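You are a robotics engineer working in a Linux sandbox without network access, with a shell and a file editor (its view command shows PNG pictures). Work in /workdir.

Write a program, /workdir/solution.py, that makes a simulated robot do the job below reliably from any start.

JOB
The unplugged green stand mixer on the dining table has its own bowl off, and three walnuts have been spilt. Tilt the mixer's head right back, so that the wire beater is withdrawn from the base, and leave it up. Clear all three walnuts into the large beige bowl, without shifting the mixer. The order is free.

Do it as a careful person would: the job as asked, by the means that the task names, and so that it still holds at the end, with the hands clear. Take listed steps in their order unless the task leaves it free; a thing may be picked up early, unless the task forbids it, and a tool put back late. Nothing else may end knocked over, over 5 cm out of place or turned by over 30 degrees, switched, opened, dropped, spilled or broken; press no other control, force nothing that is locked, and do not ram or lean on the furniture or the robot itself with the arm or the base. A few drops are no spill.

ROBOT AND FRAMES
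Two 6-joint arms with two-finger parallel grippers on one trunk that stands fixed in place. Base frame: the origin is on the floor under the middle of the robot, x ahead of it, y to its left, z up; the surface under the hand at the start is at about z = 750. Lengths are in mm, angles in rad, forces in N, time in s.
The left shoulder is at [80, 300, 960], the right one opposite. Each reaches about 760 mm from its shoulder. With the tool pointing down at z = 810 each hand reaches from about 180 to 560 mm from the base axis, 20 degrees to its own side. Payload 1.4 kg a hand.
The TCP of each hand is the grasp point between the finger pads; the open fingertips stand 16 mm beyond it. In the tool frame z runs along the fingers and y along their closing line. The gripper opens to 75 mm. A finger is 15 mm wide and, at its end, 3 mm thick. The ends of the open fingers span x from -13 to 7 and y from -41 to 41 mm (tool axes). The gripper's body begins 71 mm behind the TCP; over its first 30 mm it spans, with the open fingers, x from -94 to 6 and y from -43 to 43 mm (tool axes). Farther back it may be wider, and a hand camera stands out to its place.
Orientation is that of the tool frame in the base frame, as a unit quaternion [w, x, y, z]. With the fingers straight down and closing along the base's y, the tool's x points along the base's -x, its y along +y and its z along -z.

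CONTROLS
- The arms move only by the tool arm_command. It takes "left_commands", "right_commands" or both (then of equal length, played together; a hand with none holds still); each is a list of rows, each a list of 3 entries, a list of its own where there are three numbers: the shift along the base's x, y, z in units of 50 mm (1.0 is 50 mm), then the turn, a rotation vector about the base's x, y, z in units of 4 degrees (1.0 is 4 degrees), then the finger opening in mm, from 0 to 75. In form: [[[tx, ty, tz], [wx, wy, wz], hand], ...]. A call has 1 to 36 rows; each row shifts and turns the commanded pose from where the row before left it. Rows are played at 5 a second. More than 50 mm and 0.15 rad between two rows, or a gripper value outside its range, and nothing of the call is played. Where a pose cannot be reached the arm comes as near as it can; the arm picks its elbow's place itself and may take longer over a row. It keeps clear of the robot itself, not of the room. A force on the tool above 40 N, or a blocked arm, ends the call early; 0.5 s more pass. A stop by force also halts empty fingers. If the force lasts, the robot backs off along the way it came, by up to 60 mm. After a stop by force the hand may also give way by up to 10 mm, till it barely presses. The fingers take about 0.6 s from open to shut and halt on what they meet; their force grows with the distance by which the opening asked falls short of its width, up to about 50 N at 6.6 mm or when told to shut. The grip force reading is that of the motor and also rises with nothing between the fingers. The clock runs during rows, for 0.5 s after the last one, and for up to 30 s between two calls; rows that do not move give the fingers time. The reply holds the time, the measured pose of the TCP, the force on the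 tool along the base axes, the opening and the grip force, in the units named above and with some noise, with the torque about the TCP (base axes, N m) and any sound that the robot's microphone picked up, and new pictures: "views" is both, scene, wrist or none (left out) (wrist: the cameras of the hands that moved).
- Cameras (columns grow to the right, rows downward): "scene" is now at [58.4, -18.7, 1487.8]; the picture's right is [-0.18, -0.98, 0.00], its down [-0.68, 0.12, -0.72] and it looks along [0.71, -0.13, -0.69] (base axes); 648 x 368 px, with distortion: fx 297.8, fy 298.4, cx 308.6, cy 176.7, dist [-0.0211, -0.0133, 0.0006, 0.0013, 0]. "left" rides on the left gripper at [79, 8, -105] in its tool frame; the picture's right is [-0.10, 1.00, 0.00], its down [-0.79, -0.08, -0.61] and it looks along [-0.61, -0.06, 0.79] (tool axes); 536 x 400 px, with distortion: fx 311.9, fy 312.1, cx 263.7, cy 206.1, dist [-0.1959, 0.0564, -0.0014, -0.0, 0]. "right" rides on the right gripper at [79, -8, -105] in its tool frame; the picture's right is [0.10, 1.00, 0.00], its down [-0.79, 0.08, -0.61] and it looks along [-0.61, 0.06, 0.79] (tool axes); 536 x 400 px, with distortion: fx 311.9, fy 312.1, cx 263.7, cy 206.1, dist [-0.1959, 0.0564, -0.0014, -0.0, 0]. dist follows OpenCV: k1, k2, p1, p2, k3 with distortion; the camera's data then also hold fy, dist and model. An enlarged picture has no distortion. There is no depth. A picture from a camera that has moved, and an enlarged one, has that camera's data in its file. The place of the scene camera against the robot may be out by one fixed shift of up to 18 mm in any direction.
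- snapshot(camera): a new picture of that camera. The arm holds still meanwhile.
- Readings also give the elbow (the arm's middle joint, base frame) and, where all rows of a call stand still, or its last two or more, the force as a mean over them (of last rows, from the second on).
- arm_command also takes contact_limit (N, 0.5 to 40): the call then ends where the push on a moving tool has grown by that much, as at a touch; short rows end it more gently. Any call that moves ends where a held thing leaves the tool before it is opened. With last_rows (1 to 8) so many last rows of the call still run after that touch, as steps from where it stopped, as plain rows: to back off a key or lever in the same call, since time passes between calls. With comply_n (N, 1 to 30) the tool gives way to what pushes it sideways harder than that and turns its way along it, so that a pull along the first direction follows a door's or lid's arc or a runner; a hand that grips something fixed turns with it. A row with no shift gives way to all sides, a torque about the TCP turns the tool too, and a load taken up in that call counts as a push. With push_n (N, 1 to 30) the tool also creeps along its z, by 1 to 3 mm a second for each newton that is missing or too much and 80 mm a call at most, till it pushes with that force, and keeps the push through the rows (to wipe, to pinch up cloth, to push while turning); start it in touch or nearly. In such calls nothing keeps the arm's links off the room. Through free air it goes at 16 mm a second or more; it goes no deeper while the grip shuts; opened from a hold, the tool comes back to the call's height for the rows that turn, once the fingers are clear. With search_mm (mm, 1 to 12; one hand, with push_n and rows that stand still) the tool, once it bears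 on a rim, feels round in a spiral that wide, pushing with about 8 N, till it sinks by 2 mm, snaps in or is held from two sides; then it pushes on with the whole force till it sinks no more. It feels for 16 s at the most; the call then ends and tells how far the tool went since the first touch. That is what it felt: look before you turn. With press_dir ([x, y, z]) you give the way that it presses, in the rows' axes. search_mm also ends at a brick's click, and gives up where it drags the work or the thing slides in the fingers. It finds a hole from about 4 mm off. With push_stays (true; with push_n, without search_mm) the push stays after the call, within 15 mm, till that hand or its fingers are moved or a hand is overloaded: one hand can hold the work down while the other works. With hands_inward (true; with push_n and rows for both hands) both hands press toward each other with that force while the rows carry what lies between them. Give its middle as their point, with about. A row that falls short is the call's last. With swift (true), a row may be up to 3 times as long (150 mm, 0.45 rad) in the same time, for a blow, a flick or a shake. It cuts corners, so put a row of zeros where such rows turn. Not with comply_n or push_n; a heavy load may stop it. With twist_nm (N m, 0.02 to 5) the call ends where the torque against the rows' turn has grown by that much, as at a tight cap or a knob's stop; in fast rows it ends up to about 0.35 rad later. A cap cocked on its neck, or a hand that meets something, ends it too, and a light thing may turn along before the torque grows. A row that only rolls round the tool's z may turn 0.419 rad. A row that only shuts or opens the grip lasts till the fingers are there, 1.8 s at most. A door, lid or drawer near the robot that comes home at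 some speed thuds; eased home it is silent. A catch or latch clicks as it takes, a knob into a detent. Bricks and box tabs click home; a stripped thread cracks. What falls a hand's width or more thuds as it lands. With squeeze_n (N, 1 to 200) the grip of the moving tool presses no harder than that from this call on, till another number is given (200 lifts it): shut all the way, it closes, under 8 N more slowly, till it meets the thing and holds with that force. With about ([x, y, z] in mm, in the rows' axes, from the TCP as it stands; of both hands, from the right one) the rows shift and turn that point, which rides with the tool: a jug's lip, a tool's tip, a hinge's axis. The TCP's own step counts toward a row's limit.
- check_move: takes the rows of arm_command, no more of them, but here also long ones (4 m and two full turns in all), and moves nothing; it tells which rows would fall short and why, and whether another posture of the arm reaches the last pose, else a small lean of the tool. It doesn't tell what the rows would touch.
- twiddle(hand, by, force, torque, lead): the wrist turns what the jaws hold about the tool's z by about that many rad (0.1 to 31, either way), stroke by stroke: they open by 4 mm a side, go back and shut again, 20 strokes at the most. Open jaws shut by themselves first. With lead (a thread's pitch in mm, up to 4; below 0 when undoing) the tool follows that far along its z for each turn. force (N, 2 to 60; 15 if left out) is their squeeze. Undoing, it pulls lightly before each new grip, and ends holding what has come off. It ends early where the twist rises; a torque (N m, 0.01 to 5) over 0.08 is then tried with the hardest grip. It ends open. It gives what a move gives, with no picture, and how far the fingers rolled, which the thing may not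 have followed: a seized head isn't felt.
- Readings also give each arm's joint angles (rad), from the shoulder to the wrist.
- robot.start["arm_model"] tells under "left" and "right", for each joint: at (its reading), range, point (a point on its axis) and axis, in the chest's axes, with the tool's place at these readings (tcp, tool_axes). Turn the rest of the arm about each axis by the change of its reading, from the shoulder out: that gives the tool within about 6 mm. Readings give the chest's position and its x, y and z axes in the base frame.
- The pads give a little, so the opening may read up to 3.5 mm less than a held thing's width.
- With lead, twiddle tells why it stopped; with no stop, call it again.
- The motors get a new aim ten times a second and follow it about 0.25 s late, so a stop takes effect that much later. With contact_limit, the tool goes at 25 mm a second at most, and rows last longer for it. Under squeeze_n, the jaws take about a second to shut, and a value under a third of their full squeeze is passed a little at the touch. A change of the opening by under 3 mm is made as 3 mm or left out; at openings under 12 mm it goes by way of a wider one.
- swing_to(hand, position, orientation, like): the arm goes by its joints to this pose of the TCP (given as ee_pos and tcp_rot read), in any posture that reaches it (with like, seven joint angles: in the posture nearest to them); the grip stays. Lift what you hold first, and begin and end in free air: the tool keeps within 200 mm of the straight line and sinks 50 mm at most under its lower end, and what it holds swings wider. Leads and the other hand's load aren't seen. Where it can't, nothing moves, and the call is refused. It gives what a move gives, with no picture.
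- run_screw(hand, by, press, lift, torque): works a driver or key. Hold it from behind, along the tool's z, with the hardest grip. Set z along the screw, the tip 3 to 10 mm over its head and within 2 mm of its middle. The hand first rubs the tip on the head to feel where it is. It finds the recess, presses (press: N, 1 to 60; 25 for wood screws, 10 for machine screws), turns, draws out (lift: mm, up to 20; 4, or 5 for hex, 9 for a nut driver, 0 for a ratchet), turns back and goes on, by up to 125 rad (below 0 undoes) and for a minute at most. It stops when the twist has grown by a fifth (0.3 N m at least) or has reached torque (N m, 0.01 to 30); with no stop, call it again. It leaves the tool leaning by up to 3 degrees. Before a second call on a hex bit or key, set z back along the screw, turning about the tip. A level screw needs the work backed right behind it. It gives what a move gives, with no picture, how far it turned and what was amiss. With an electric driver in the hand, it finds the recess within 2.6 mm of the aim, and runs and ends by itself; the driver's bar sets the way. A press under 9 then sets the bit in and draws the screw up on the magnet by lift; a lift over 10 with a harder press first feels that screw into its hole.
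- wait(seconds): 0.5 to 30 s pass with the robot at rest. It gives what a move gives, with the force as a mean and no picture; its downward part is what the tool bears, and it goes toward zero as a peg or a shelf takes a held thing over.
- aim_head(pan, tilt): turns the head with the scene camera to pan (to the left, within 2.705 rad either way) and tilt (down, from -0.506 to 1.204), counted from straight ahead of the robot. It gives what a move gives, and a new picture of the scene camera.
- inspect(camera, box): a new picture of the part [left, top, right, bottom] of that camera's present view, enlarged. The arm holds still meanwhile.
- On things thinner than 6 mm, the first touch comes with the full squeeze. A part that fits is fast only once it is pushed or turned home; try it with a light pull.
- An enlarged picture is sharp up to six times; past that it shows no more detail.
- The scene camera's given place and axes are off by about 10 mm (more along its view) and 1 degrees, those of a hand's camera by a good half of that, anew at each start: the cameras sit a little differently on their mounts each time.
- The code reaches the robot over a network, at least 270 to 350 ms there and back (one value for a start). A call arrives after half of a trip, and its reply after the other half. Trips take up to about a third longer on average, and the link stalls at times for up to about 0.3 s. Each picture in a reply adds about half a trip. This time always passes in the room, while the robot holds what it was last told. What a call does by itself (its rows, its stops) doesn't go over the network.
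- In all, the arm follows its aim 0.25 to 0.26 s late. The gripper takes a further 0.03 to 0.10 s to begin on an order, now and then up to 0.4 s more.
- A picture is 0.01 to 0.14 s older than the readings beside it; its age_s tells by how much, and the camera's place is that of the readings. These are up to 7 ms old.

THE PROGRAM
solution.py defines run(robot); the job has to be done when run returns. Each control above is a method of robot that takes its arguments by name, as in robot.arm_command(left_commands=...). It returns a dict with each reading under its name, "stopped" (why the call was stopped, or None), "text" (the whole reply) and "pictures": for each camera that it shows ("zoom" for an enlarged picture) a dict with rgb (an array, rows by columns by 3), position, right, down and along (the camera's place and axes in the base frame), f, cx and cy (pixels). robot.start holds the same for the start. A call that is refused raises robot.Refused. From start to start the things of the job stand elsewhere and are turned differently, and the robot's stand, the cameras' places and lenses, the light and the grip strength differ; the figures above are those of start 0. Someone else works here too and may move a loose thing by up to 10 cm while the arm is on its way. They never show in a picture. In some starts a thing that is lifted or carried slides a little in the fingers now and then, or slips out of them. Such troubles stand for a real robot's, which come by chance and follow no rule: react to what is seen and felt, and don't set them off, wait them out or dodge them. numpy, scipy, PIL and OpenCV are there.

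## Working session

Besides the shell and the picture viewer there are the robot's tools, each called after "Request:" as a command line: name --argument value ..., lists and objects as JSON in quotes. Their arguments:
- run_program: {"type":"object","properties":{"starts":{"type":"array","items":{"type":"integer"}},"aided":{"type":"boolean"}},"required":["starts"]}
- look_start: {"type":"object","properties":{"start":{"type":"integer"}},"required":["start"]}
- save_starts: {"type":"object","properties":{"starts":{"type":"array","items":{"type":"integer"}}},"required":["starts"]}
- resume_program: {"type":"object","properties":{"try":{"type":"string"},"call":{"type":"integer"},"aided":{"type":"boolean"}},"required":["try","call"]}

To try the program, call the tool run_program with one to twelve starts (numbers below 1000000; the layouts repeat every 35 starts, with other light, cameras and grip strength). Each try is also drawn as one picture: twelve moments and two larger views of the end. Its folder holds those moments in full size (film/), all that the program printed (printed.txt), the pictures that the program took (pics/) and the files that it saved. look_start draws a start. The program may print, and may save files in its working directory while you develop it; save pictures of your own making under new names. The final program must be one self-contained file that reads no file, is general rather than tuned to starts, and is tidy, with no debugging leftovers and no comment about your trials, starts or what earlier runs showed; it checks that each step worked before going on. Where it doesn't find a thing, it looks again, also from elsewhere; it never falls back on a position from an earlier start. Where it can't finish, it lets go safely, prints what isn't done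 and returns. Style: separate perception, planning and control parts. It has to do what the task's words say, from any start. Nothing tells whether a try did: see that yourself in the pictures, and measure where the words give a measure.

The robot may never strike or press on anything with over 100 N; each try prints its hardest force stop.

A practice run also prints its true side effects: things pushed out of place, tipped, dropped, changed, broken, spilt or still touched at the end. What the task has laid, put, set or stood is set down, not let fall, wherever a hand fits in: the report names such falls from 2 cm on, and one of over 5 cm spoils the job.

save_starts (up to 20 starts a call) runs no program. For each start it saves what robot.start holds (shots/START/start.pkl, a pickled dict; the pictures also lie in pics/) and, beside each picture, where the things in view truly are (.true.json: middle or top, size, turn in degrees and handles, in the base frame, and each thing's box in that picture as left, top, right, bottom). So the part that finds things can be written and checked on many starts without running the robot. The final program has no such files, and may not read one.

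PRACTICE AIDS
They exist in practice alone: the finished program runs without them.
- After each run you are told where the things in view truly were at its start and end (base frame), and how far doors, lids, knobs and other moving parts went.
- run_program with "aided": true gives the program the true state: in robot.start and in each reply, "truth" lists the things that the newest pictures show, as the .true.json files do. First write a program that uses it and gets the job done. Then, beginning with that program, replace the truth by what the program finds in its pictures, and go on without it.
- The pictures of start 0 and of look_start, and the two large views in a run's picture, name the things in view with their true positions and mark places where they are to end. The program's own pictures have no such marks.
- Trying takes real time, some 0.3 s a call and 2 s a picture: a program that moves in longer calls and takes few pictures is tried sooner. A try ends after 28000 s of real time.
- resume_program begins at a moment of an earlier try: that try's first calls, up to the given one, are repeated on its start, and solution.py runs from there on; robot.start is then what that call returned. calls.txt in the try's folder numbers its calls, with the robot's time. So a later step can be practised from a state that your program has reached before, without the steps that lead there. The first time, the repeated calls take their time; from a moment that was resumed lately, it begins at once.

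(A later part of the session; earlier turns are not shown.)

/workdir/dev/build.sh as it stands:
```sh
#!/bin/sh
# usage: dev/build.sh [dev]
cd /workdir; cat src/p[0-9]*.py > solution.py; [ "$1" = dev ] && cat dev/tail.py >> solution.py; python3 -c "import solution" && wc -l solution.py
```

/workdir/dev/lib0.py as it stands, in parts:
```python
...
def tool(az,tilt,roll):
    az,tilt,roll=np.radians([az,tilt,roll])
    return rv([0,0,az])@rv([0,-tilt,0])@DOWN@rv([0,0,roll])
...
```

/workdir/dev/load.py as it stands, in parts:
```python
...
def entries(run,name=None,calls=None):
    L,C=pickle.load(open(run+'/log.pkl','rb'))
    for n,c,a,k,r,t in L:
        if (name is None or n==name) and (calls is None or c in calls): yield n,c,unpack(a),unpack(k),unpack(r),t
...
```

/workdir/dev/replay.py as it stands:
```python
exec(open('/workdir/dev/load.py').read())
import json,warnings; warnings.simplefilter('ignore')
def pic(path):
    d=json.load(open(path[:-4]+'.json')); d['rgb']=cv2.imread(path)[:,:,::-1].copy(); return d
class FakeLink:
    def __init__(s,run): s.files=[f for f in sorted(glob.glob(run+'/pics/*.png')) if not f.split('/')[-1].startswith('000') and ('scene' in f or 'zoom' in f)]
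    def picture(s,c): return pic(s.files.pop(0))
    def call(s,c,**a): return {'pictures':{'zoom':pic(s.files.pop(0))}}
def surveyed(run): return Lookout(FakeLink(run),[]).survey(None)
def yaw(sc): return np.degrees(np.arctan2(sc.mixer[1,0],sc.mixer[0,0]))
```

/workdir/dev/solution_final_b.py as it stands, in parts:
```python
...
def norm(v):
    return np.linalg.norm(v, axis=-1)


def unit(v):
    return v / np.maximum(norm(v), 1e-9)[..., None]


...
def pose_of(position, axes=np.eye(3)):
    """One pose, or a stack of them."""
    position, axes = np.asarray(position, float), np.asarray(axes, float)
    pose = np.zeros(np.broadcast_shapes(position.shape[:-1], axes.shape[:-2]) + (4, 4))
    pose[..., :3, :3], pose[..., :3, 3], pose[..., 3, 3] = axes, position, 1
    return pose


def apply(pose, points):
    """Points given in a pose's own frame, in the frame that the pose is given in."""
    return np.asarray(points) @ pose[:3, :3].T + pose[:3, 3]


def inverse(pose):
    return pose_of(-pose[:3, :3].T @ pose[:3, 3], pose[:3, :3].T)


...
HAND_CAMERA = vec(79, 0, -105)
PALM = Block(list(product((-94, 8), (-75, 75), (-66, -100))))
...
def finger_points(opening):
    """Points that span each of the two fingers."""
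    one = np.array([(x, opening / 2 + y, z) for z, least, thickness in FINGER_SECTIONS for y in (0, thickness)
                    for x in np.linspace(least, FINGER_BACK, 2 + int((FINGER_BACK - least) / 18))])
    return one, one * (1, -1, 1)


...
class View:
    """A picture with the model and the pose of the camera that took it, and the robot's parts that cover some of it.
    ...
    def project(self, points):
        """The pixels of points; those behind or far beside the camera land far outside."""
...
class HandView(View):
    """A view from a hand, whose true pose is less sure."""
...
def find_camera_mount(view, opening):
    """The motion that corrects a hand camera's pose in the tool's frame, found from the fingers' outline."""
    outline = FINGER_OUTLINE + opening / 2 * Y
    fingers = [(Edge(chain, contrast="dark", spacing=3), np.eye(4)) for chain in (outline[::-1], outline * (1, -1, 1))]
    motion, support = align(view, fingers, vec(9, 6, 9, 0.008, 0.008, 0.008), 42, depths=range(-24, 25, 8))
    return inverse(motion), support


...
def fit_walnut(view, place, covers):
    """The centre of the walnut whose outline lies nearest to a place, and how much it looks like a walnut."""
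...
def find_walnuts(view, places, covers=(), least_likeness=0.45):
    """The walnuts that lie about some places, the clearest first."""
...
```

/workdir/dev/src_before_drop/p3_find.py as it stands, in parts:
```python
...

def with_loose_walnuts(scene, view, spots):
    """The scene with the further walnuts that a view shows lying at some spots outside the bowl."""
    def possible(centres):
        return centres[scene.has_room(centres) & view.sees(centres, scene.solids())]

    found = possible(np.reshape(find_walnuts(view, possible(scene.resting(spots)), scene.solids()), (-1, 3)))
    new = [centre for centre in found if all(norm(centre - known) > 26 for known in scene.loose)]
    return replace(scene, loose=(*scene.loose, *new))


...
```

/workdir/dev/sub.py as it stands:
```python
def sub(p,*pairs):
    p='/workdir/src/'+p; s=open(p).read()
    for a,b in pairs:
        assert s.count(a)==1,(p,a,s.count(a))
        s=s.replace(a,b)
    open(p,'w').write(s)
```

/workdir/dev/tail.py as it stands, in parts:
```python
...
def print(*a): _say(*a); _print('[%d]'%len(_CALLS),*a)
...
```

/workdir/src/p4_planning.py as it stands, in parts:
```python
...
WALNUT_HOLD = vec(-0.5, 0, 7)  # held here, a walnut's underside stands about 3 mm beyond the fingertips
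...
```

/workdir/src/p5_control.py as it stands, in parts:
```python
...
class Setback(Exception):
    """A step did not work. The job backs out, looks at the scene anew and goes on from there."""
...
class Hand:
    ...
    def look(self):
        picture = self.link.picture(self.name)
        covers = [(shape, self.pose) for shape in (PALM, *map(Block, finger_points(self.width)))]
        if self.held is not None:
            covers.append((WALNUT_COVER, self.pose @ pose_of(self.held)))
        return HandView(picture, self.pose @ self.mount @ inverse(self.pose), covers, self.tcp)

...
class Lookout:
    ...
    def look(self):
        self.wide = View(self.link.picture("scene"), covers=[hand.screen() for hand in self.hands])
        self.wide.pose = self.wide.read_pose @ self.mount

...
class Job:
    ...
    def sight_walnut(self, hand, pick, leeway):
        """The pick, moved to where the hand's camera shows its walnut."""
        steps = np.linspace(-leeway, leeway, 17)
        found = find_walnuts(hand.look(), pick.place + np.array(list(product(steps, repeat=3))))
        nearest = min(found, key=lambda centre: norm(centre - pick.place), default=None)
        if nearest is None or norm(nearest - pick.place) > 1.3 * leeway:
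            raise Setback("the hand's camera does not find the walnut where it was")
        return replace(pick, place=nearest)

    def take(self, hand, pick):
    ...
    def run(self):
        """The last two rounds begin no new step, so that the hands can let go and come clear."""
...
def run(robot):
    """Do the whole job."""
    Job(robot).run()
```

Request:
run_program --starts '[224,225,226,227,228,229,230,231,232,233,234,235]'

```text
start 224: the program ran to its end; ended at 306 s after 128 calls; force stops 0; side effects: none; picture: runs/026_start224/film.png
truly, at the start (base frame, mm): stand mixer head middle [731.0, -150.0, 1036.0], turned to -0.0 degrees (shut 0.0, open 50.0); walnut middle [590.0, -220.0, 800.0], turned 0.0 degrees; batter bowl middle [482.0, 169.0, 796.0], turned -9.0 degrees; walnut middle [590.0, -80.0, 800.0], turned 0.0 degrees; walnut middle [610.0, -150.0, 806.0], turned 0.0 degrees; stand mixer beater middle [650.0, -150.0, 881.0], turned to 0.0 degrees (shut 0.0, open 180.0); stand mixer middle [720.0, -150.0, 862.0], turned -90.0 degrees
truly, at the end (base frame, mm): stand mixer head middle [816.0, -150.0, 1112.0], turned to 49.9 degrees (shut 0.0, open 50.0); walnut middle [470.0, 155.0, 771.0], turned 31.0 degrees; batter bowl middle [482.0, 169.0, 796.0], turned -9.0 degrees; walnut middle [479.0, 208.0, 771.0], turned -39.0 degrees; walnut middle [450.0, 195.0, 773.0], turned 46.0 degrees; stand mixer beater middle [646.0, -150.0, 1074.0], turned to 0.1 degrees (shut 0.0, open 180.0)
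truly, parts that move: stand mixer head turns from 0 (shut) to 50 (open) degrees: -0 at the start, -0 to 50 on the way, 49.9 at the end; stand mixer beater turns from 0 (shut) to 180 (open) degrees: 0 at the start, 0 to 0.1 on the way, 0.1 at the end; stand mixer speed dial turns from 0 (shut) to 120 (open) degrees: 0 at the start, 0 to 0 on the way, 0 at the end
Done: the head is right back and the walnuts are in the bowl.

start 225: the program ran to its end; ended at 403 s after 174 calls; force stops 0; side effects: none; picture: runs/026_start225/film.png
truly, at the start (base frame, mm): stand mixer head middle [681.0, -100.0, 1036.0], turned to -0.0 degrees (shut 0.0, open 50.0); walnut middle [540.0, -170.0, 800.0], turned 0.0 degrees; batter bowl middle [535.0, 217.0, 796.0], turned 46.0 degrees; walnut middle [540.0, -30.0, 800.0], turned 0.0 degrees; walnut middle [560.0, -100.0, 806.0], turned 0.0 degrees; stand mixer beater middle [600.0, -100.0, 881.0], turned to 0.0 degrees (shut 0.0, open 180.0); stand mixer middle [670.0, -100.0, 862.0], turned -90.0 degrees
truly, at the end (base frame, mm): stand mixer head middle [766.0, -100.0, 1112.0], turned to 49.9 degrees (shut 0.0, open 50.0); walnut middle [506.0, 228.0, 771.0], turned 20.0 degrees; batter bowl middle [535.0, 217.0, 796.0], turned 46.0 degrees; walnut middle [539.0, 221.0, 772.0], turned -10.0 degrees; walnut middle [530.0, 179.0, 771.0], turned 92.0 degrees
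truly, parts that move: stand mixer head turns from 0 (shut) to 50 (open) degrees: -0 at the start, -0 to 50 on the way, 49.9 at the end; stand mixer beater turns from 0 (shut) to 180 (open) degrees: 0 at the start, 0 to 0.1 on the way, 0.1 at the end; stand mixer speed dial turns from 0 (shut) to 120 (open) degrees: 0 at the start, 0 to 0 on the way, 0 at the end
Done: the head is right back and the walnuts are in the bowl.

start 226: the program ran to its end; ended at 370 s after 153 calls; force stops 0; side effects: none; picture: runs/026_start226/film.png
truly, at the start (base frame, mm): stand mixer head middle [681.0, -100.0, 1036.0], turned to -0.0 degrees (shut 0.0, open 50.0); walnut middle [540.0, -170.0, 800.0], turned 0.0 degrees; batter bowl middle [574.0, 216.0, 796.0], turned 36.0 degrees; walnut middle [540.0, -30.0, 800.0], turned 0.0 degrees; walnut middle [560.0, -100.0, 806.0], turned 0.0 degrees; stand mixer beater middle [600.0, -100.0, 881.0], turned to 0.0 degrees (shut 0.0, open 180.0); stand mixer middle [670.0, -100.0, 862.0], turned -90.0 degrees
truly, at the end (base frame, mm): stand mixer head middle [766.0, -100.0, 1112.0], turned to 49.9 degrees (shut 0.0, open 50.0); walnut middle [546.0, 223.0, 771.0], turned 22.0 degrees; batter bowl middle [574.0, 216.0, 796.0], turned 36.0 degrees; walnut middle [574.0, 185.0, 771.0], turned 92.0 degrees; walnut middle [593.0, 247.0, 771.0], turned -52.0 degrees
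truly, parts that move: stand mixer head turns from 0 (shut) to 50 (open) degrees: -0 at the start, -0 to 50 on the way, 49.9 at the end; stand mixer beater turns from 0 (shut) to 180 (open) degrees: 0 at the start, 0 to 0.1 on the way, 0.1 at the end; stand mixer speed dial turns from 0 (shut) to 120 (open) degrees: 0 at the start, 0 to 0 on the way, 0 at the end
Done: the head is right back and the walnuts are in the bowl.

start 227: the program ran to its end; ended at 375 s after 165 calls; force stops 0; side effects: none; picture: runs/026_start227/film.png
truly, at the start (base frame, mm): stand mixer head middle [681.0, -100.0, 1036.0], turned to -0.0 degrees (shut 0.0, open 50.0); walnut middle [540.0, -170.0, 800.0], turned 0.0 degrees; batter bowl middle [600.0, 208.0, 796.0], turned 57.0 degrees; walnut middle [540.0, -30.0, 800.0], turned 0.0 degrees; walnut middle [560.0, -100.0, 806.0], turned 0.0 degrees; stand mixer beater middle [600.0, -100.0, 881.0], turned to 0.0 degrees (shut 0.0, open 180.0); stand mixer middle [670.0, -100.0, 862.0], turned -90.0 degrees
truly, at the end (base frame, mm): stand mixer head middle [766.0, -100.0, 1112.0], turned to 49.9 degrees (shut 0.0, open 50.0); walnut middle [571.0, 216.0, 771.0], turned 25.0 degrees; batter bowl middle [600.0, 208.0, 796.0], turned 57.0 degrees; walnut middle [604.0, 181.0, 773.0], turned 75.0 degrees; walnut middle [615.0, 239.0, 771.0], turned -40.0 degrees
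truly, parts that move: stand mixer head turns from 0 (shut) to 50 (open) degrees: -0 at the start, -0 to 50 on the way, 49.9 at the end; stand mixer beater turns from 0 (shut) to 180 (open) degrees: 0 at the start, 0 to 0.1 on the way, 0.1 at the end; stand mixer speed dial turns from 0 (shut) to 120 (open) degrees: 0 at the start, 0 to 0 on the way, 0 at the end
Done: the head is right back and the walnuts are in the bowl.

start 228: the program ran to its end; ended at 351 s after 152 calls; force stops 0; side effects: none; picture: runs/026_start228/film.png
truly, at the start (base frame, mm): stand mixer head middle [729.0, 93.0, 1036.0], turned to -0.0 degrees (shut 0.0, open 50.0); walnut middle [679.0, -57.0, 800.0], turned 45.0 degrees; batter bowl middle [491.0, 218.0, 796.0], turned 139.0 degrees; walnut middle [580.0, 42.0, 800.0], turned 45.0 degrees; walnut middle [643.0, 7.0, 806.0], turned 45.0 degrees; stand mixer beater middle [672.0, 35.0, 881.0], turned to 0.0 degrees (shut 0.0, open 180.0); stand mixer middle [721.0, 85.0, 862.0], turned -45.0 degrees; stand mixer plug middle [792.0, 325.0, 771.0], turned 45.0 degrees
truly, at the end (base frame, mm): stand mixer head middle [789.0, 153.0, 1112.0], turned to 49.9 degrees (shut 0.0, open 50.0); walnut middle [472.0, 227.0, 771.0], turned 47.0 degrees; batter bowl middle [491.0, 218.0, 796.0], turned 139.0 degrees; walnut middle [502.0, 210.0, 771.0], turned 62.0 degrees; walnut middle [470.0, 187.0, 771.0], turned 133.0 degrees; iron teapot lid middle [128.0, 764.0, 962.0], turned -45.0 degrees; iron teapot middle [117.0, 776.0, 953.0], turned 135.0 degrees
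truly, parts that move: stand mixer head turns from 0 (shut) to 50 (open) degrees: -0 at the start, -0 to 50 on the way, 49.9 at the end; stand mixer beater turns from 0 (shut) to 180 (open) degrees: 0 at the start, 0 to 0.1 on the way, 0.1 at the end; stand mixer speed dial turns from 0 (shut) to 120 (open) degrees: 0 at the start, 0 to 0 on the way, 0 at the end
Done: the head is right back and the walnuts are in the bowl.

start 229: the program ran to its end; ended at 316 s after 127 calls; force stops 0; side effects: none; picture: runs/026_start229/film.png
truly, at the start (base frame, mm): stand mixer head middle [681.0, 0.0, 1036.0], turned to -0.0 degrees (shut 0.0, open 50.0); walnut middle [540.0, -70.0, 800.0], turned 0.0 degrees; batter bowl middle [471.0, 329.0, 796.0], turned 70.0 degrees; walnut middle [540.0, 70.0, 800.0], turned 0.0 degrees; walnut middle [560.0, 0.0, 806.0], turned 0.0 degrees; stand mixer beater middle [600.0, 0.0, 881.0], turned to 0.0 degrees (shut 0.0, open 180.0); stand mixer middle [670.0, 0.0, 862.0], turned -90.0 degrees; stand mixer speed dial middle [755.0, -73.0, 1038.0], turned to 0.0 degrees (shut 0.0, open 120.0)
truly, at the end (base frame, mm): stand mixer head middle [766.0, 0.0, 1112.0], turned to 49.9 degrees (shut 0.0, open 50.0); walnut middle [448.0, 326.0, 771.0], turned 36.0 degrees; batter bowl middle [471.0, 329.0, 796.0], turned 70.0 degrees; walnut middle [483.0, 328.0, 771.0], turned 32.0 degrees; walnut middle [468.0, 367.0, 771.0], turned -102.0 degrees
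truly, parts that move: stand mixer head turns from 0 (shut) to 50 (open) degrees: -0 at the start, -0 to 50 on the way, 49.9 at the end; stand mixer beater turns from 0 (shut) to 180 (open) degrees: 0 at the start, 0 to 0 on the way, 0 at the end; stand mixer speed dial turns from 0 (shut) to 120 (open) degrees: 0 at the start, 0 to 0 on the way, 0 at the end
Done: the head is right back and the walnuts are in the bowl.

start 230: the program ran to its end; ended at 319 s after 128 calls; force stops 0; side effects: none; picture: runs/026_start230/film.png
truly, at the start (base frame, mm): stand mixer head middle [681.0, 0.0, 1036.0], turned to -0.0 degrees (shut 0.0, open 50.0); walnut middle [540.0, -70.0, 800.0], turned 0.0 degrees; batter bowl middle [502.0, 270.0, 796.0], turned -74.0 degrees; walnut middle [540.0, 70.0, 800.0], turned 0.0 degrees; walnut middle [560.0, 0.0, 806.0], turned 0.0 degrees; stand mixer beater middle [600.0, 0.0, 881.0], turned to 0.0 degrees (shut 0.0, open 180.0); stand mixer middle [670.0, 0.0, 862.0], turned -90.0 degrees
truly, at the end (base frame, mm): stand mixer head middle [766.0, 0.0, 1112.0], turned to 49.9 degrees (shut 0.0, open 50.0); walnut middle [481.0, 274.0, 771.0], turned 30.0 degrees; batter bowl middle [502.0, 270.0, 796.0], turned -74.0 degrees; walnut middle [513.0, 264.0, 771.0], turned 30.0 degrees; walnut middle [510.0, 312.0, 773.0], turned -120.0 degrees
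truly, parts that move: stand mixer head turns from 0 (shut) to 50 (open) degrees: -0 at the start, -0 to 50 on the way, 49.9 at the end; stand mixer beater turns from 0 (shut) to 180 (open) degrees: 0 at the start, 0 to 0 on the way, 0 at the end; stand mixer speed dial turns from 0 (shut) to 120 (open) degrees: 0 at the start, 0 to 0 on the way, 0 at the end
Done: the head is right back and the walnuts are in the bowl.

start 231: the program ran to its end; ended at 381 s after 162 calls; force stops 0; side effects: none; picture: runs/026_start231/film.png
truly, at the start (base frame, mm): stand mixer head middle [681.0, -100.0, 1036.0], turned to -0.0 degrees (shut 0.0, open 50.0); walnut middle [540.0, -170.0, 800.0], turned 0.0 degrees; batter bowl middle [545.0, 181.0, 796.0], turned -150.0 degrees; walnut middle [540.0, -30.0, 800.0], turned 0.0 degrees; walnut middle [560.0, -100.0, 806.0], turned 0.0 degrees; stand mixer beater middle [600.0, -100.0, 881.0], turned to 0.0 degrees (shut 0.0, open 180.0); stand mixer middle [670.0, -100.0, 862.0], turned -90.0 degrees; stand mixer speed dial middle [755.0, -173.0, 1038.0], turned to 0.0 degrees (shut 0.0, open 120.0)
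truly, at the end (base frame, mm): stand mixer head middle [766.0, -100.0, 1112.0], turned to 49.9 degrees (shut 0.0, open 50.0); walnut middle [513.0, 190.0, 771.0], turned 23.0 degrees; batter bowl middle [545.0, 181.0, 796.0], turned -150.0 degrees; walnut middle [546.0, 186.0, 773.0], turned 68.0 degrees; walnut middle [544.0, 145.0, 771.0], turned 77.0 degrees; stand mixer beater middle [596.0, -100.0, 1074.0], turned to 0.1 degrees (shut 0.0, open 180.0)
truly, parts that move: stand mixer head turns from 0 (shut) to 50 (open) degrees: -0 at the start, -0 to 50 on the way, 49.9 at the end; stand mixer beater turns from 0 (shut) to 180 (open) degrees: 0 at the start, 0 to 0.1 on the way, 0.1 at the end; stand mixer speed dial turns from 0 (shut) to 120 (open) degrees: 0 at the start, 0 to 0 on the way, 0 at the end
Done: the head is right back and the walnuts are in the bowl.

start 232: the program ran to its end; ended at 367 s after 155 calls; force stops 0; side effects: none; picture: runs/026_start232/film.png
truly, at the start (base frame, mm): stand mixer head middle [729.0, 22.0, 1036.0], turned to -0.0 degrees (shut 0.0, open 50.0); walnut middle [679.0, -127.0, 800.0], turned 45.0 degrees; batter bowl middle [404.0, 98.0, 796.0], turned -95.0 degrees; walnut middle [580.0, -28.0, 800.0], turned 45.0 degrees; walnut middle [643.0, -64.0, 806.0], turned 45.0 degrees; stand mixer beater middle [672.0, -35.0, 881.0], turned to 0.0 degrees (shut 0.0, open 180.0); stand mixer plug middle [792.0, 255.0, 771.0], turned 45.0 degrees; stand mixer middle [721.0, 14.0, 862.0], turned -45.0 degrees
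truly, at the end (base frame, mm): stand mixer head middle [789.0, 82.0, 1111.0], turned to 49.8 degrees (shut 0.0, open 50.0); walnut middle [381.0, 78.0, 771.0], turned 65.0 degrees; batter bowl middle [404.0, 98.0, 796.0], turned -95.0 degrees; walnut middle [425.0, 75.0, 773.0], turned 118.0 degrees; walnut middle [391.0, 125.0, 771.0], turned 16.0 degrees; black box lid middle [114.0, 764.0, 870.0], turned -45.0 degrees; black wooden box middle [114.0, 764.0, 806.0], turned -45.0 degrees
truly, parts that move: stand mixer head turns from 0 (shut) to 50 (open) degrees: -0 at the start, -0 to 50 on the way, 49.8 at the end; stand mixer beater turns from 0 (shut) to 180 (open) degrees: 0 at the start, 0 to 0.1 on the way, 0.1 at the end
Done: the head is right back and the walnuts are in the bowl.

start 233: the program ran to its end; ended at 329 s after 136 calls; force stops 0; side effects: none; picture: runs/026_start233/film.png
truly, at the start (base frame, mm): stand mixer head middle [681.0, 0.0, 1036.0], turned to -0.0 degrees (shut 0.0, open 50.0); walnut middle [540.0, -70.0, 800.0], turned 0.0 degrees; batter bowl middle [491.0, 300.0, 796.0], turned -50.0 degrees; walnut middle [540.0, 70.0, 800.0], turned 0.0 degrees; walnut middle [560.0, 0.0, 806.0], turned 0.0 degrees; stand mixer beater middle [600.0, 0.0, 881.0], turned to 0.0 degrees (shut 0.0, open 180.0); stand mixer middle [670.0, 0.0, 862.0], turned -90.0 degrees; stand mixer speed dial middle [755.0, -73.0, 1038.0], turned to 0.0 degrees (shut 0.0, open 120.0)
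truly, at the end (base frame, mm): stand mixer head middle [766.0, 0.0, 1112.0], turned to 49.9 degrees (shut 0.0, open 50.0); walnut middle [468.0, 298.0, 771.0], turned 29.0 degrees; batter bowl middle [491.0, 300.0, 796.0], turned -50.0 degrees; walnut middle [499.0, 308.0, 772.0], turned 29.0 degrees; walnut middle [529.0, 292.0, 774.0], turned -16.0 degrees
truly, parts that move: stand mixer head turns from 0 (shut) to 50 (open) degrees: -0 at the start, -0 to 50 on the way, 49.9 at the end; stand mixer beater turns from 0 (shut) to 180 (open) degrees: 0 at the start, 0 to 0 on the way, 0 at the end; stand mixer speed dial turns from 0 (shut) to 120 (open) degrees: 0 at the start, 0 to 0 on the way, 0 at the end
Done: the head is right back and the walnuts are in the bowl.

start 234: the program ran to its end; ended at 416 s after 167 calls; force stops 0; side effects: none; picture: runs/026_start234/film.png
truly, at the start (base frame, mm): stand mixer head middle [681.0, -100.0, 1036.0], turned to -0.0 degrees (shut 0.0, open 50.0); walnut middle [540.0, -170.0, 800.0], turned 0.0 degrees; batter bowl middle [543.0, 228.0, 796.0], turned -48.0 degrees; walnut middle [540.0, -30.0, 800.0], turned 0.0 degrees; walnut middle [560.0, -100.0, 806.0], turned 0.0 degrees; stand mixer beater middle [600.0, -100.0, 881.0], turned to 0.0 degrees (shut 0.0, open 180.0); stand mixer middle [670.0, -100.0, 862.0], turned -90.0 degrees
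truly, at the end (base frame, mm): stand mixer head middle [766.0, -100.0, 1112.0], turned to 49.9 degrees (shut 0.0, open 50.0); walnut middle [510.0, 235.0, 771.0], turned 60.0 degrees; batter bowl middle [543.0, 228.0, 796.0], turned -48.0 degrees; walnut middle [541.0, 223.0, 772.0], turned 29.0 degrees; walnut middle [564.0, 261.0, 771.0], turned -63.0 degrees; stand mixer beater middle [596.0, -100.0, 1074.0], turned to 0.1 degrees (shut 0.0, open 180.0)
truly, parts that move: stand mixer head turns from 0 (shut) to 50 (open) degrees: -0 at the start, -0 to 50 on the way, 49.9 at the end; stand mixer beater turns from 0 (shut) to 180 (open) degrees: 0 at the start, 0 to 0.1 on the way, 0.1 at the end; stand mixer speed dial turns from 0 (shut) to 120 (open) degrees: 0 at the start, 0 to 0 on the way, 0 at the end
Setback: the hand's camera does not find the walnut where it was.
Done: the head is right back and the walnuts are in the bowl.

start 235: the program ran to its end; ended at 346 s after 140 calls; force stops 0; side effects: none; picture: runs/026_start235/film.png
truly, at the start (base frame, mm): stand mixer head middle [681.0, 0.0, 1036.0], turned to -0.0 degrees (shut 0.0, open 50.0); walnut middle [540.0, -70.0, 800.0], turned 0.0 degrees; batter bowl middle [482.0, 286.0, 796.0], turned -112.0 degrees; walnut middle [540.0, 70.0, 800.0], turned 0.0 degrees; walnut middle [560.0, 0.0, 806.0], turned 0.0 degrees; stand mixer beater middle [600.0, 0.0, 881.0], turned to 0.0 degrees (shut 0.0, open 180.0); stand mixer middle [670.0, 0.0, 862.0], turned -90.0 degrees
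truly, at the end (base frame, mm): stand mixer head middle [766.0, 0.0, 1112.0], turned to 49.9 degrees (shut 0.0, open 50.0); walnut middle [463.0, 288.0, 771.0], turned 29.0 degrees; batter bowl middle [482.0, 286.0, 796.0], turned -112.0 degrees; walnut middle [495.0, 310.0, 771.0], turned 33.0 degrees; walnut middle [494.0, 275.0, 773.0], turned -61.0 degrees
truly, parts that move: stand mixer head turns from 0 (shut) to 50 (open) degrees: -0 at the start, -0 to 50 on the way, 49.9 at the end; stand mixer beater turns from 0 (shut) to 180 (open) degrees: 0 at the start, 0 to 0.1 on the way, 0.1 at the end; stand mixer speed dial turns from 0 (shut) to 120 (open) degrees: 0 at the start, 0 to 0 on the way, 0 at the end
Done: the head is right back and the walnuts are in the bowl.
```

```bash
cd /workdir; python3 - <<'EOF'
import glob,cv2,numpy as np
fs=[f for f in sorted(glob.glob('runs/026_start234/pics/*.png')) if ('left' in f or 'right' in f)]
al=[f.split('/')[-1][:-4] for f in sorted(glob.glob('runs/026_start234/pics/*.png')) if 'zoom' not in f]
print(' '.join(al))
EOF
```

```text
000_left 000_right 000_scene 004_scene 011_right 015_right 017_right 076_scene 082_left 084_left 088_scene 094_left 097_left 102_left 112_left 119_scene 125_left 127_left 131_left 141_left 148_scene 154_right 156_right 158_right 171_scene 176_left 180_left 185_left 192_left 199_scene
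```

```bash
cd /workdir && python3 - <<'EOF'
import cv2,numpy as np
P='runs/026_start234/pics/'
ims=[]
for n in ('082_left','084_left','094_left'):
    im=cv2.resize(cv2.imread(P+n+'.png'),(402,300)); cv2.putText(im,n,(4,14),0,.5,(0,255,255)); ims.append(im)
cv2.imwrite('/tmp/m234.png',np.hstack(ims))
EOF
```

```text
(no output)
```

View /tmp/m234.png

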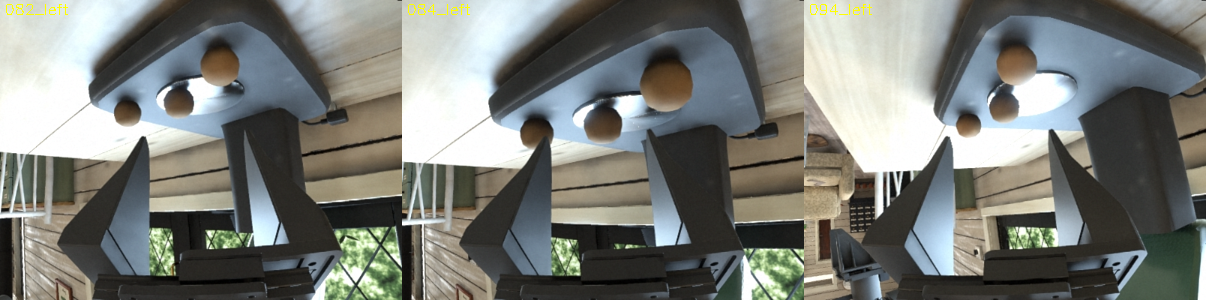

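```bash
cd /workdir && cat > /tmp/t.py <<'EOF'
exec(open('/workdir/dev/replay.py').read())
P='runs/026_start234/pics/'
ax=np.array([[-0.10,1.00,0.00],[-0.79,-0.08,-0.61],[-0.61,-0.06,0.79]]).T
cam=pose_of((79,8,-105),Rotation.from_matrix(ax).as_matrix())
p0=pic(P+'000_left.png'); tool=View(p0).read_pose@inverse(cam)
mount,sup=find_camera_mount(View(p0,inverse(tool)),74.9); print('mount',apply(mount,HAND_CAMERA)-HAND_CAMERA,sup)
for n in ('082_left','084_left','094_left'):
    p=pic(P+n+'.png'); tool=View(p).read_pose@inverse(cam)
    v=HandView(p,tool@mount@inverse(tool),[(s,tool) for s in (PALM,*map(Block,finger_points(62)))],tool[:3,3])
    share=0.4 if n=='084_left' else 1
    place=apply(tool,WALNUT_HOLD)-share*70*unit(0.4*Z-tool[:3,2]); print(n,'aimed at',place)
    st=np.linspace(-38,38,17); f=find_walnuts(v,place+np.array(list(product(st,repeat=3))))
    for c in f: print('   ',c,'dist %.0f'%norm(c-place),'px',v.project(c)*0.75,'like %.2f'%fit_walnut(v,c,[])[1])
EOF
python3 /tmp/t.py
```

```text
mount [ 4.   2.6 -1.4] 1.0
082_left aimed at [526.8 -30.4 801.6]
    [543.2 -14.7 779.9] dist 31 px [219.5  66.4] like 0.78
    [536.1 -63.3 798.2] dist 34 px [175.  102.3] like 0.00
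084_left aimed at [535.1 -63.5 799.2]
    [549.4 -16.1 786.1] dist 51 px [263.8  85.3] like 0.79
    [572.3 -89.  783.7] dist 48 px [200.6 125. ] like 0.69
    [536.9 -65.2 800.9] dist 3 px [194.7 123.7] like 0.48
094_left aimed at [528.9 -28.9 802.4]
    [541.2 -18.1 783.7] dist 25 px [212.4  64.7] like 0.67
```

```bash
cd /workdir && cat > /tmp/e.py <<'EOF'
exec(open('/workdir/dev/sub.py').read())
sub('p3_find.py',
('''def with_loose_walnuts(scene, view, spots):''','''def find_walnut_near(view, place, leeway):
    """The walnut that a close view shows about a place, or None. The clearer and nearer a find, the likelier it is."""
    steps = np.linspace(-leeway, leeway, 17)
    found = find_walnuts(view, place + np.array(list(product(steps, repeat=3))))
    return max((centre for centre in found if norm(centre - place) < 1.3 * leeway), default=None,
               key=lambda centre: fit_walnut(view, centre, ())[1] - norm(centre - place) / 80)


def with_loose_walnuts(scene, view, spots):'''))
sub('p5_control.py',
('''        steps = np.linspace(-leeway, leeway, 17)
        found = find_walnuts(hand.look(), pick.place + np.array(list(product(steps, repeat=3))))
        nearest = min(found, key=lambda centre: norm(centre - pick.place), default=None)
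        if nearest is None or norm(nearest - pick.place) > 1.3 * leeway:
            raise Setback("the hand's camera does not find the walnut where it was")
        return replace(pick, place=nearest)
''','''        place = find_walnut_near(hand.look(), pick.place, leeway)
        if place is None:
            raise Setback("the hand's camera does not find the walnut where it was")
        return replace(pick, place=place)
'''))
EOF
python3 /tmp/e.py; cat > dev/sightstat.py <<'EOF'
exec(open('/workdir/dev/load.py').read())
from multiprocessing import Pool
def one(run):
    out=[]
    for name,c,a,k,r,t in entries(run,'find_walnuts'):
        if len(a)!=2 or not isinstance(a[0],HandView) or not t: continue
        v,pl=a; place=pl.mean(0); lee=np.ptp(pl[:,0])/2; tr=[np.array(x['centre']) for x in t if x['name']=='walnut']
        if not tr: continue
        g=[w for w in r if norm(w-place)<1.3*lee]; old=min(g,key=lambda w:norm(w-place),default=None)
        new=find_walnut_near(v,place,lee) if len(g)>1 else old
        e=lambda w:-1 if w is None else min(norm(w-x) for x in tr)
        out.append((run[5:],c,round(lee),len(g),e(old),e(new),0 if old is None else fit_walnut(v,old,())[1],-1 if old is None else norm(old-place),[(round(fit_walnut(v,w,())[1],2),round(norm(w-place)),round(e(w))) for w in g if len(g)>1]))
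    return out
if __name__=='__main__':
    with Pool(2) as P: R=sum(P.map(one,sys.argv[1:]),[])
    np.set_printoptions(precision=2)
    for lee in (38,20,14):
        S=[x for x in R if x[2]==lee and x[3]]; print(lee,len(S),'none',sum(x[2]==lee and not x[3] for x in R),'likeness',np.percentile([x[6] for x in S],[0,1,5,50]),'dist',np.percentile([x[7] for x in S],[50,95,100]),'err',np.percentile([x[4] for x in S],[50,95,100]))
    for x in R:
        if x[3]>1: print(x[:4],'old %.0f new %.0f'%x[4:6],[tuple(map(float,y)) for y in x[8]])
EOF
OMP_NUM_THREADS=1 timeout 560 python3 dev/sightstat.py runs/02[01245]_*
```

```text
38 139 none 0 likeness [0.59 0.6  0.65 0.73] dist [13.74 34.07 47.25] err [ 9.48 18.   27.79]
20 139 none 0 likeness [0.59 0.6  0.62 0.73] dist [ 2.48  6.07 12.22] err [ 8.72 17.15 29.03]
14 139 none 0 likeness [0.56 0.59 0.63 0.72] dist [2.34 6.19 9.47] err [ 7.94 14.89 26.29]
('020_start12', 117, 38, 3) old 8 new 8 [(0.71, 17.0, 8.0), (0.51, 46.0, 41.0), (0.0, 45.0, 37.0)]
('020_start28', 91, 38, 2) old 9 new 9 [(0.72, 10.0, 9.0), (0.5, 37.0, 42.0)]
('020_start29', 111, 38, 2) old 12 new 12 [(0.59, 13.0, 12.0), (0.48, 39.0, 39.0)]
('020_start6', 99, 38, 2) old 13 new 13 [(0.68, 14.0, 13.0), (0.47, 43.0, 41.0)]
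('021_start1', 89, 38, 2) old 13 new 13 [(0.67, 11.0, 13.0), (0.47, 34.0, 31.0)]
('021_start11', 95, 38, 2) old 9 new 9 [(0.66, 13.0, 9.0), (0.46, 36.0, 41.0)]
('021_start2', 118, 38, 2) old 3 new 3 [(0.72, 14.0, 3.0), (0.0, 45.0, 35.0)]
('021_start49', 90, 38, 2) old 28 new 28 [(0.74, 29.0, 28.0), (0.48, 36.0, 37.0)]
('021_start8', 107, 38, 2) old 17 new 17 [(0.75, 21.0, 17.0), (0.47, 39.0, 43.0)]
('022_start29', 107, 38, 2) old 10 new 10 [(0.6, 12.0, 10.0), (0.49, 32.0, 32.0)]
('022_start8', 109, 38, 2) old 17 new 17 [(0.74, 22.0, 17.0), (0.0, 36.0, 39.0)]
('024_start11', 100, 38, 2) old 9 new 9 [(0.67, 13.0, 9.0), (0.46, 38.0, 43.0)]
('024_start28', 81, 38, 2) old 10 new 10 [(0.76, 11.0, 10.0), (0.0, 20.0, 26.0)]
('024_start29', 105, 38, 2) old 11 new 11 [(0.65, 19.0, 11.0), (0.49, 39.0, 29.0)]
('025_start29', 67, 38, 2) old 10 new 10 [(0.75, 32.0, 10.0), (0.74, 42.0, 9.0)]
```

```bash
cd /workdir && cat > /tmp/e.py <<'EOF'
exec(open('/workdir/dev/sub.py').read())
sub('p3_find.py',('found = find_walnuts(view, place + np.array(list(product(steps, repeat=3))))','found = find_walnuts(view, place + np.array(list(product(steps, repeat=3))), least_likeness=0.5)'))
EOF
python3 /tmp/e.py; cat >> /tmp/t.py <<'EOF'
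    print('  new rule ->',find_walnut_near(v,place,38))
EOF
python3 /tmp/t.py | grep "aimed\|new rule"; dev/build.sh; awk 'length>120' solution.py; grep -c "_LOG\|FAULT\|truth" solution.py; cp solution.py dev/solution_final_c.py
```

```text
082_left aimed at [526.8 -30.4 801.6]
  new rule -> [543.2 -14.7 779.9]
084_left aimed at [535.1 -63.5 799.2]
  new rule -> [572.3 -89.  783.7]
094_left aimed at [528.9 -28.9 802.4]
  new rule -> [541.2 -18.1 783.7]
1666 solution.py
0
```

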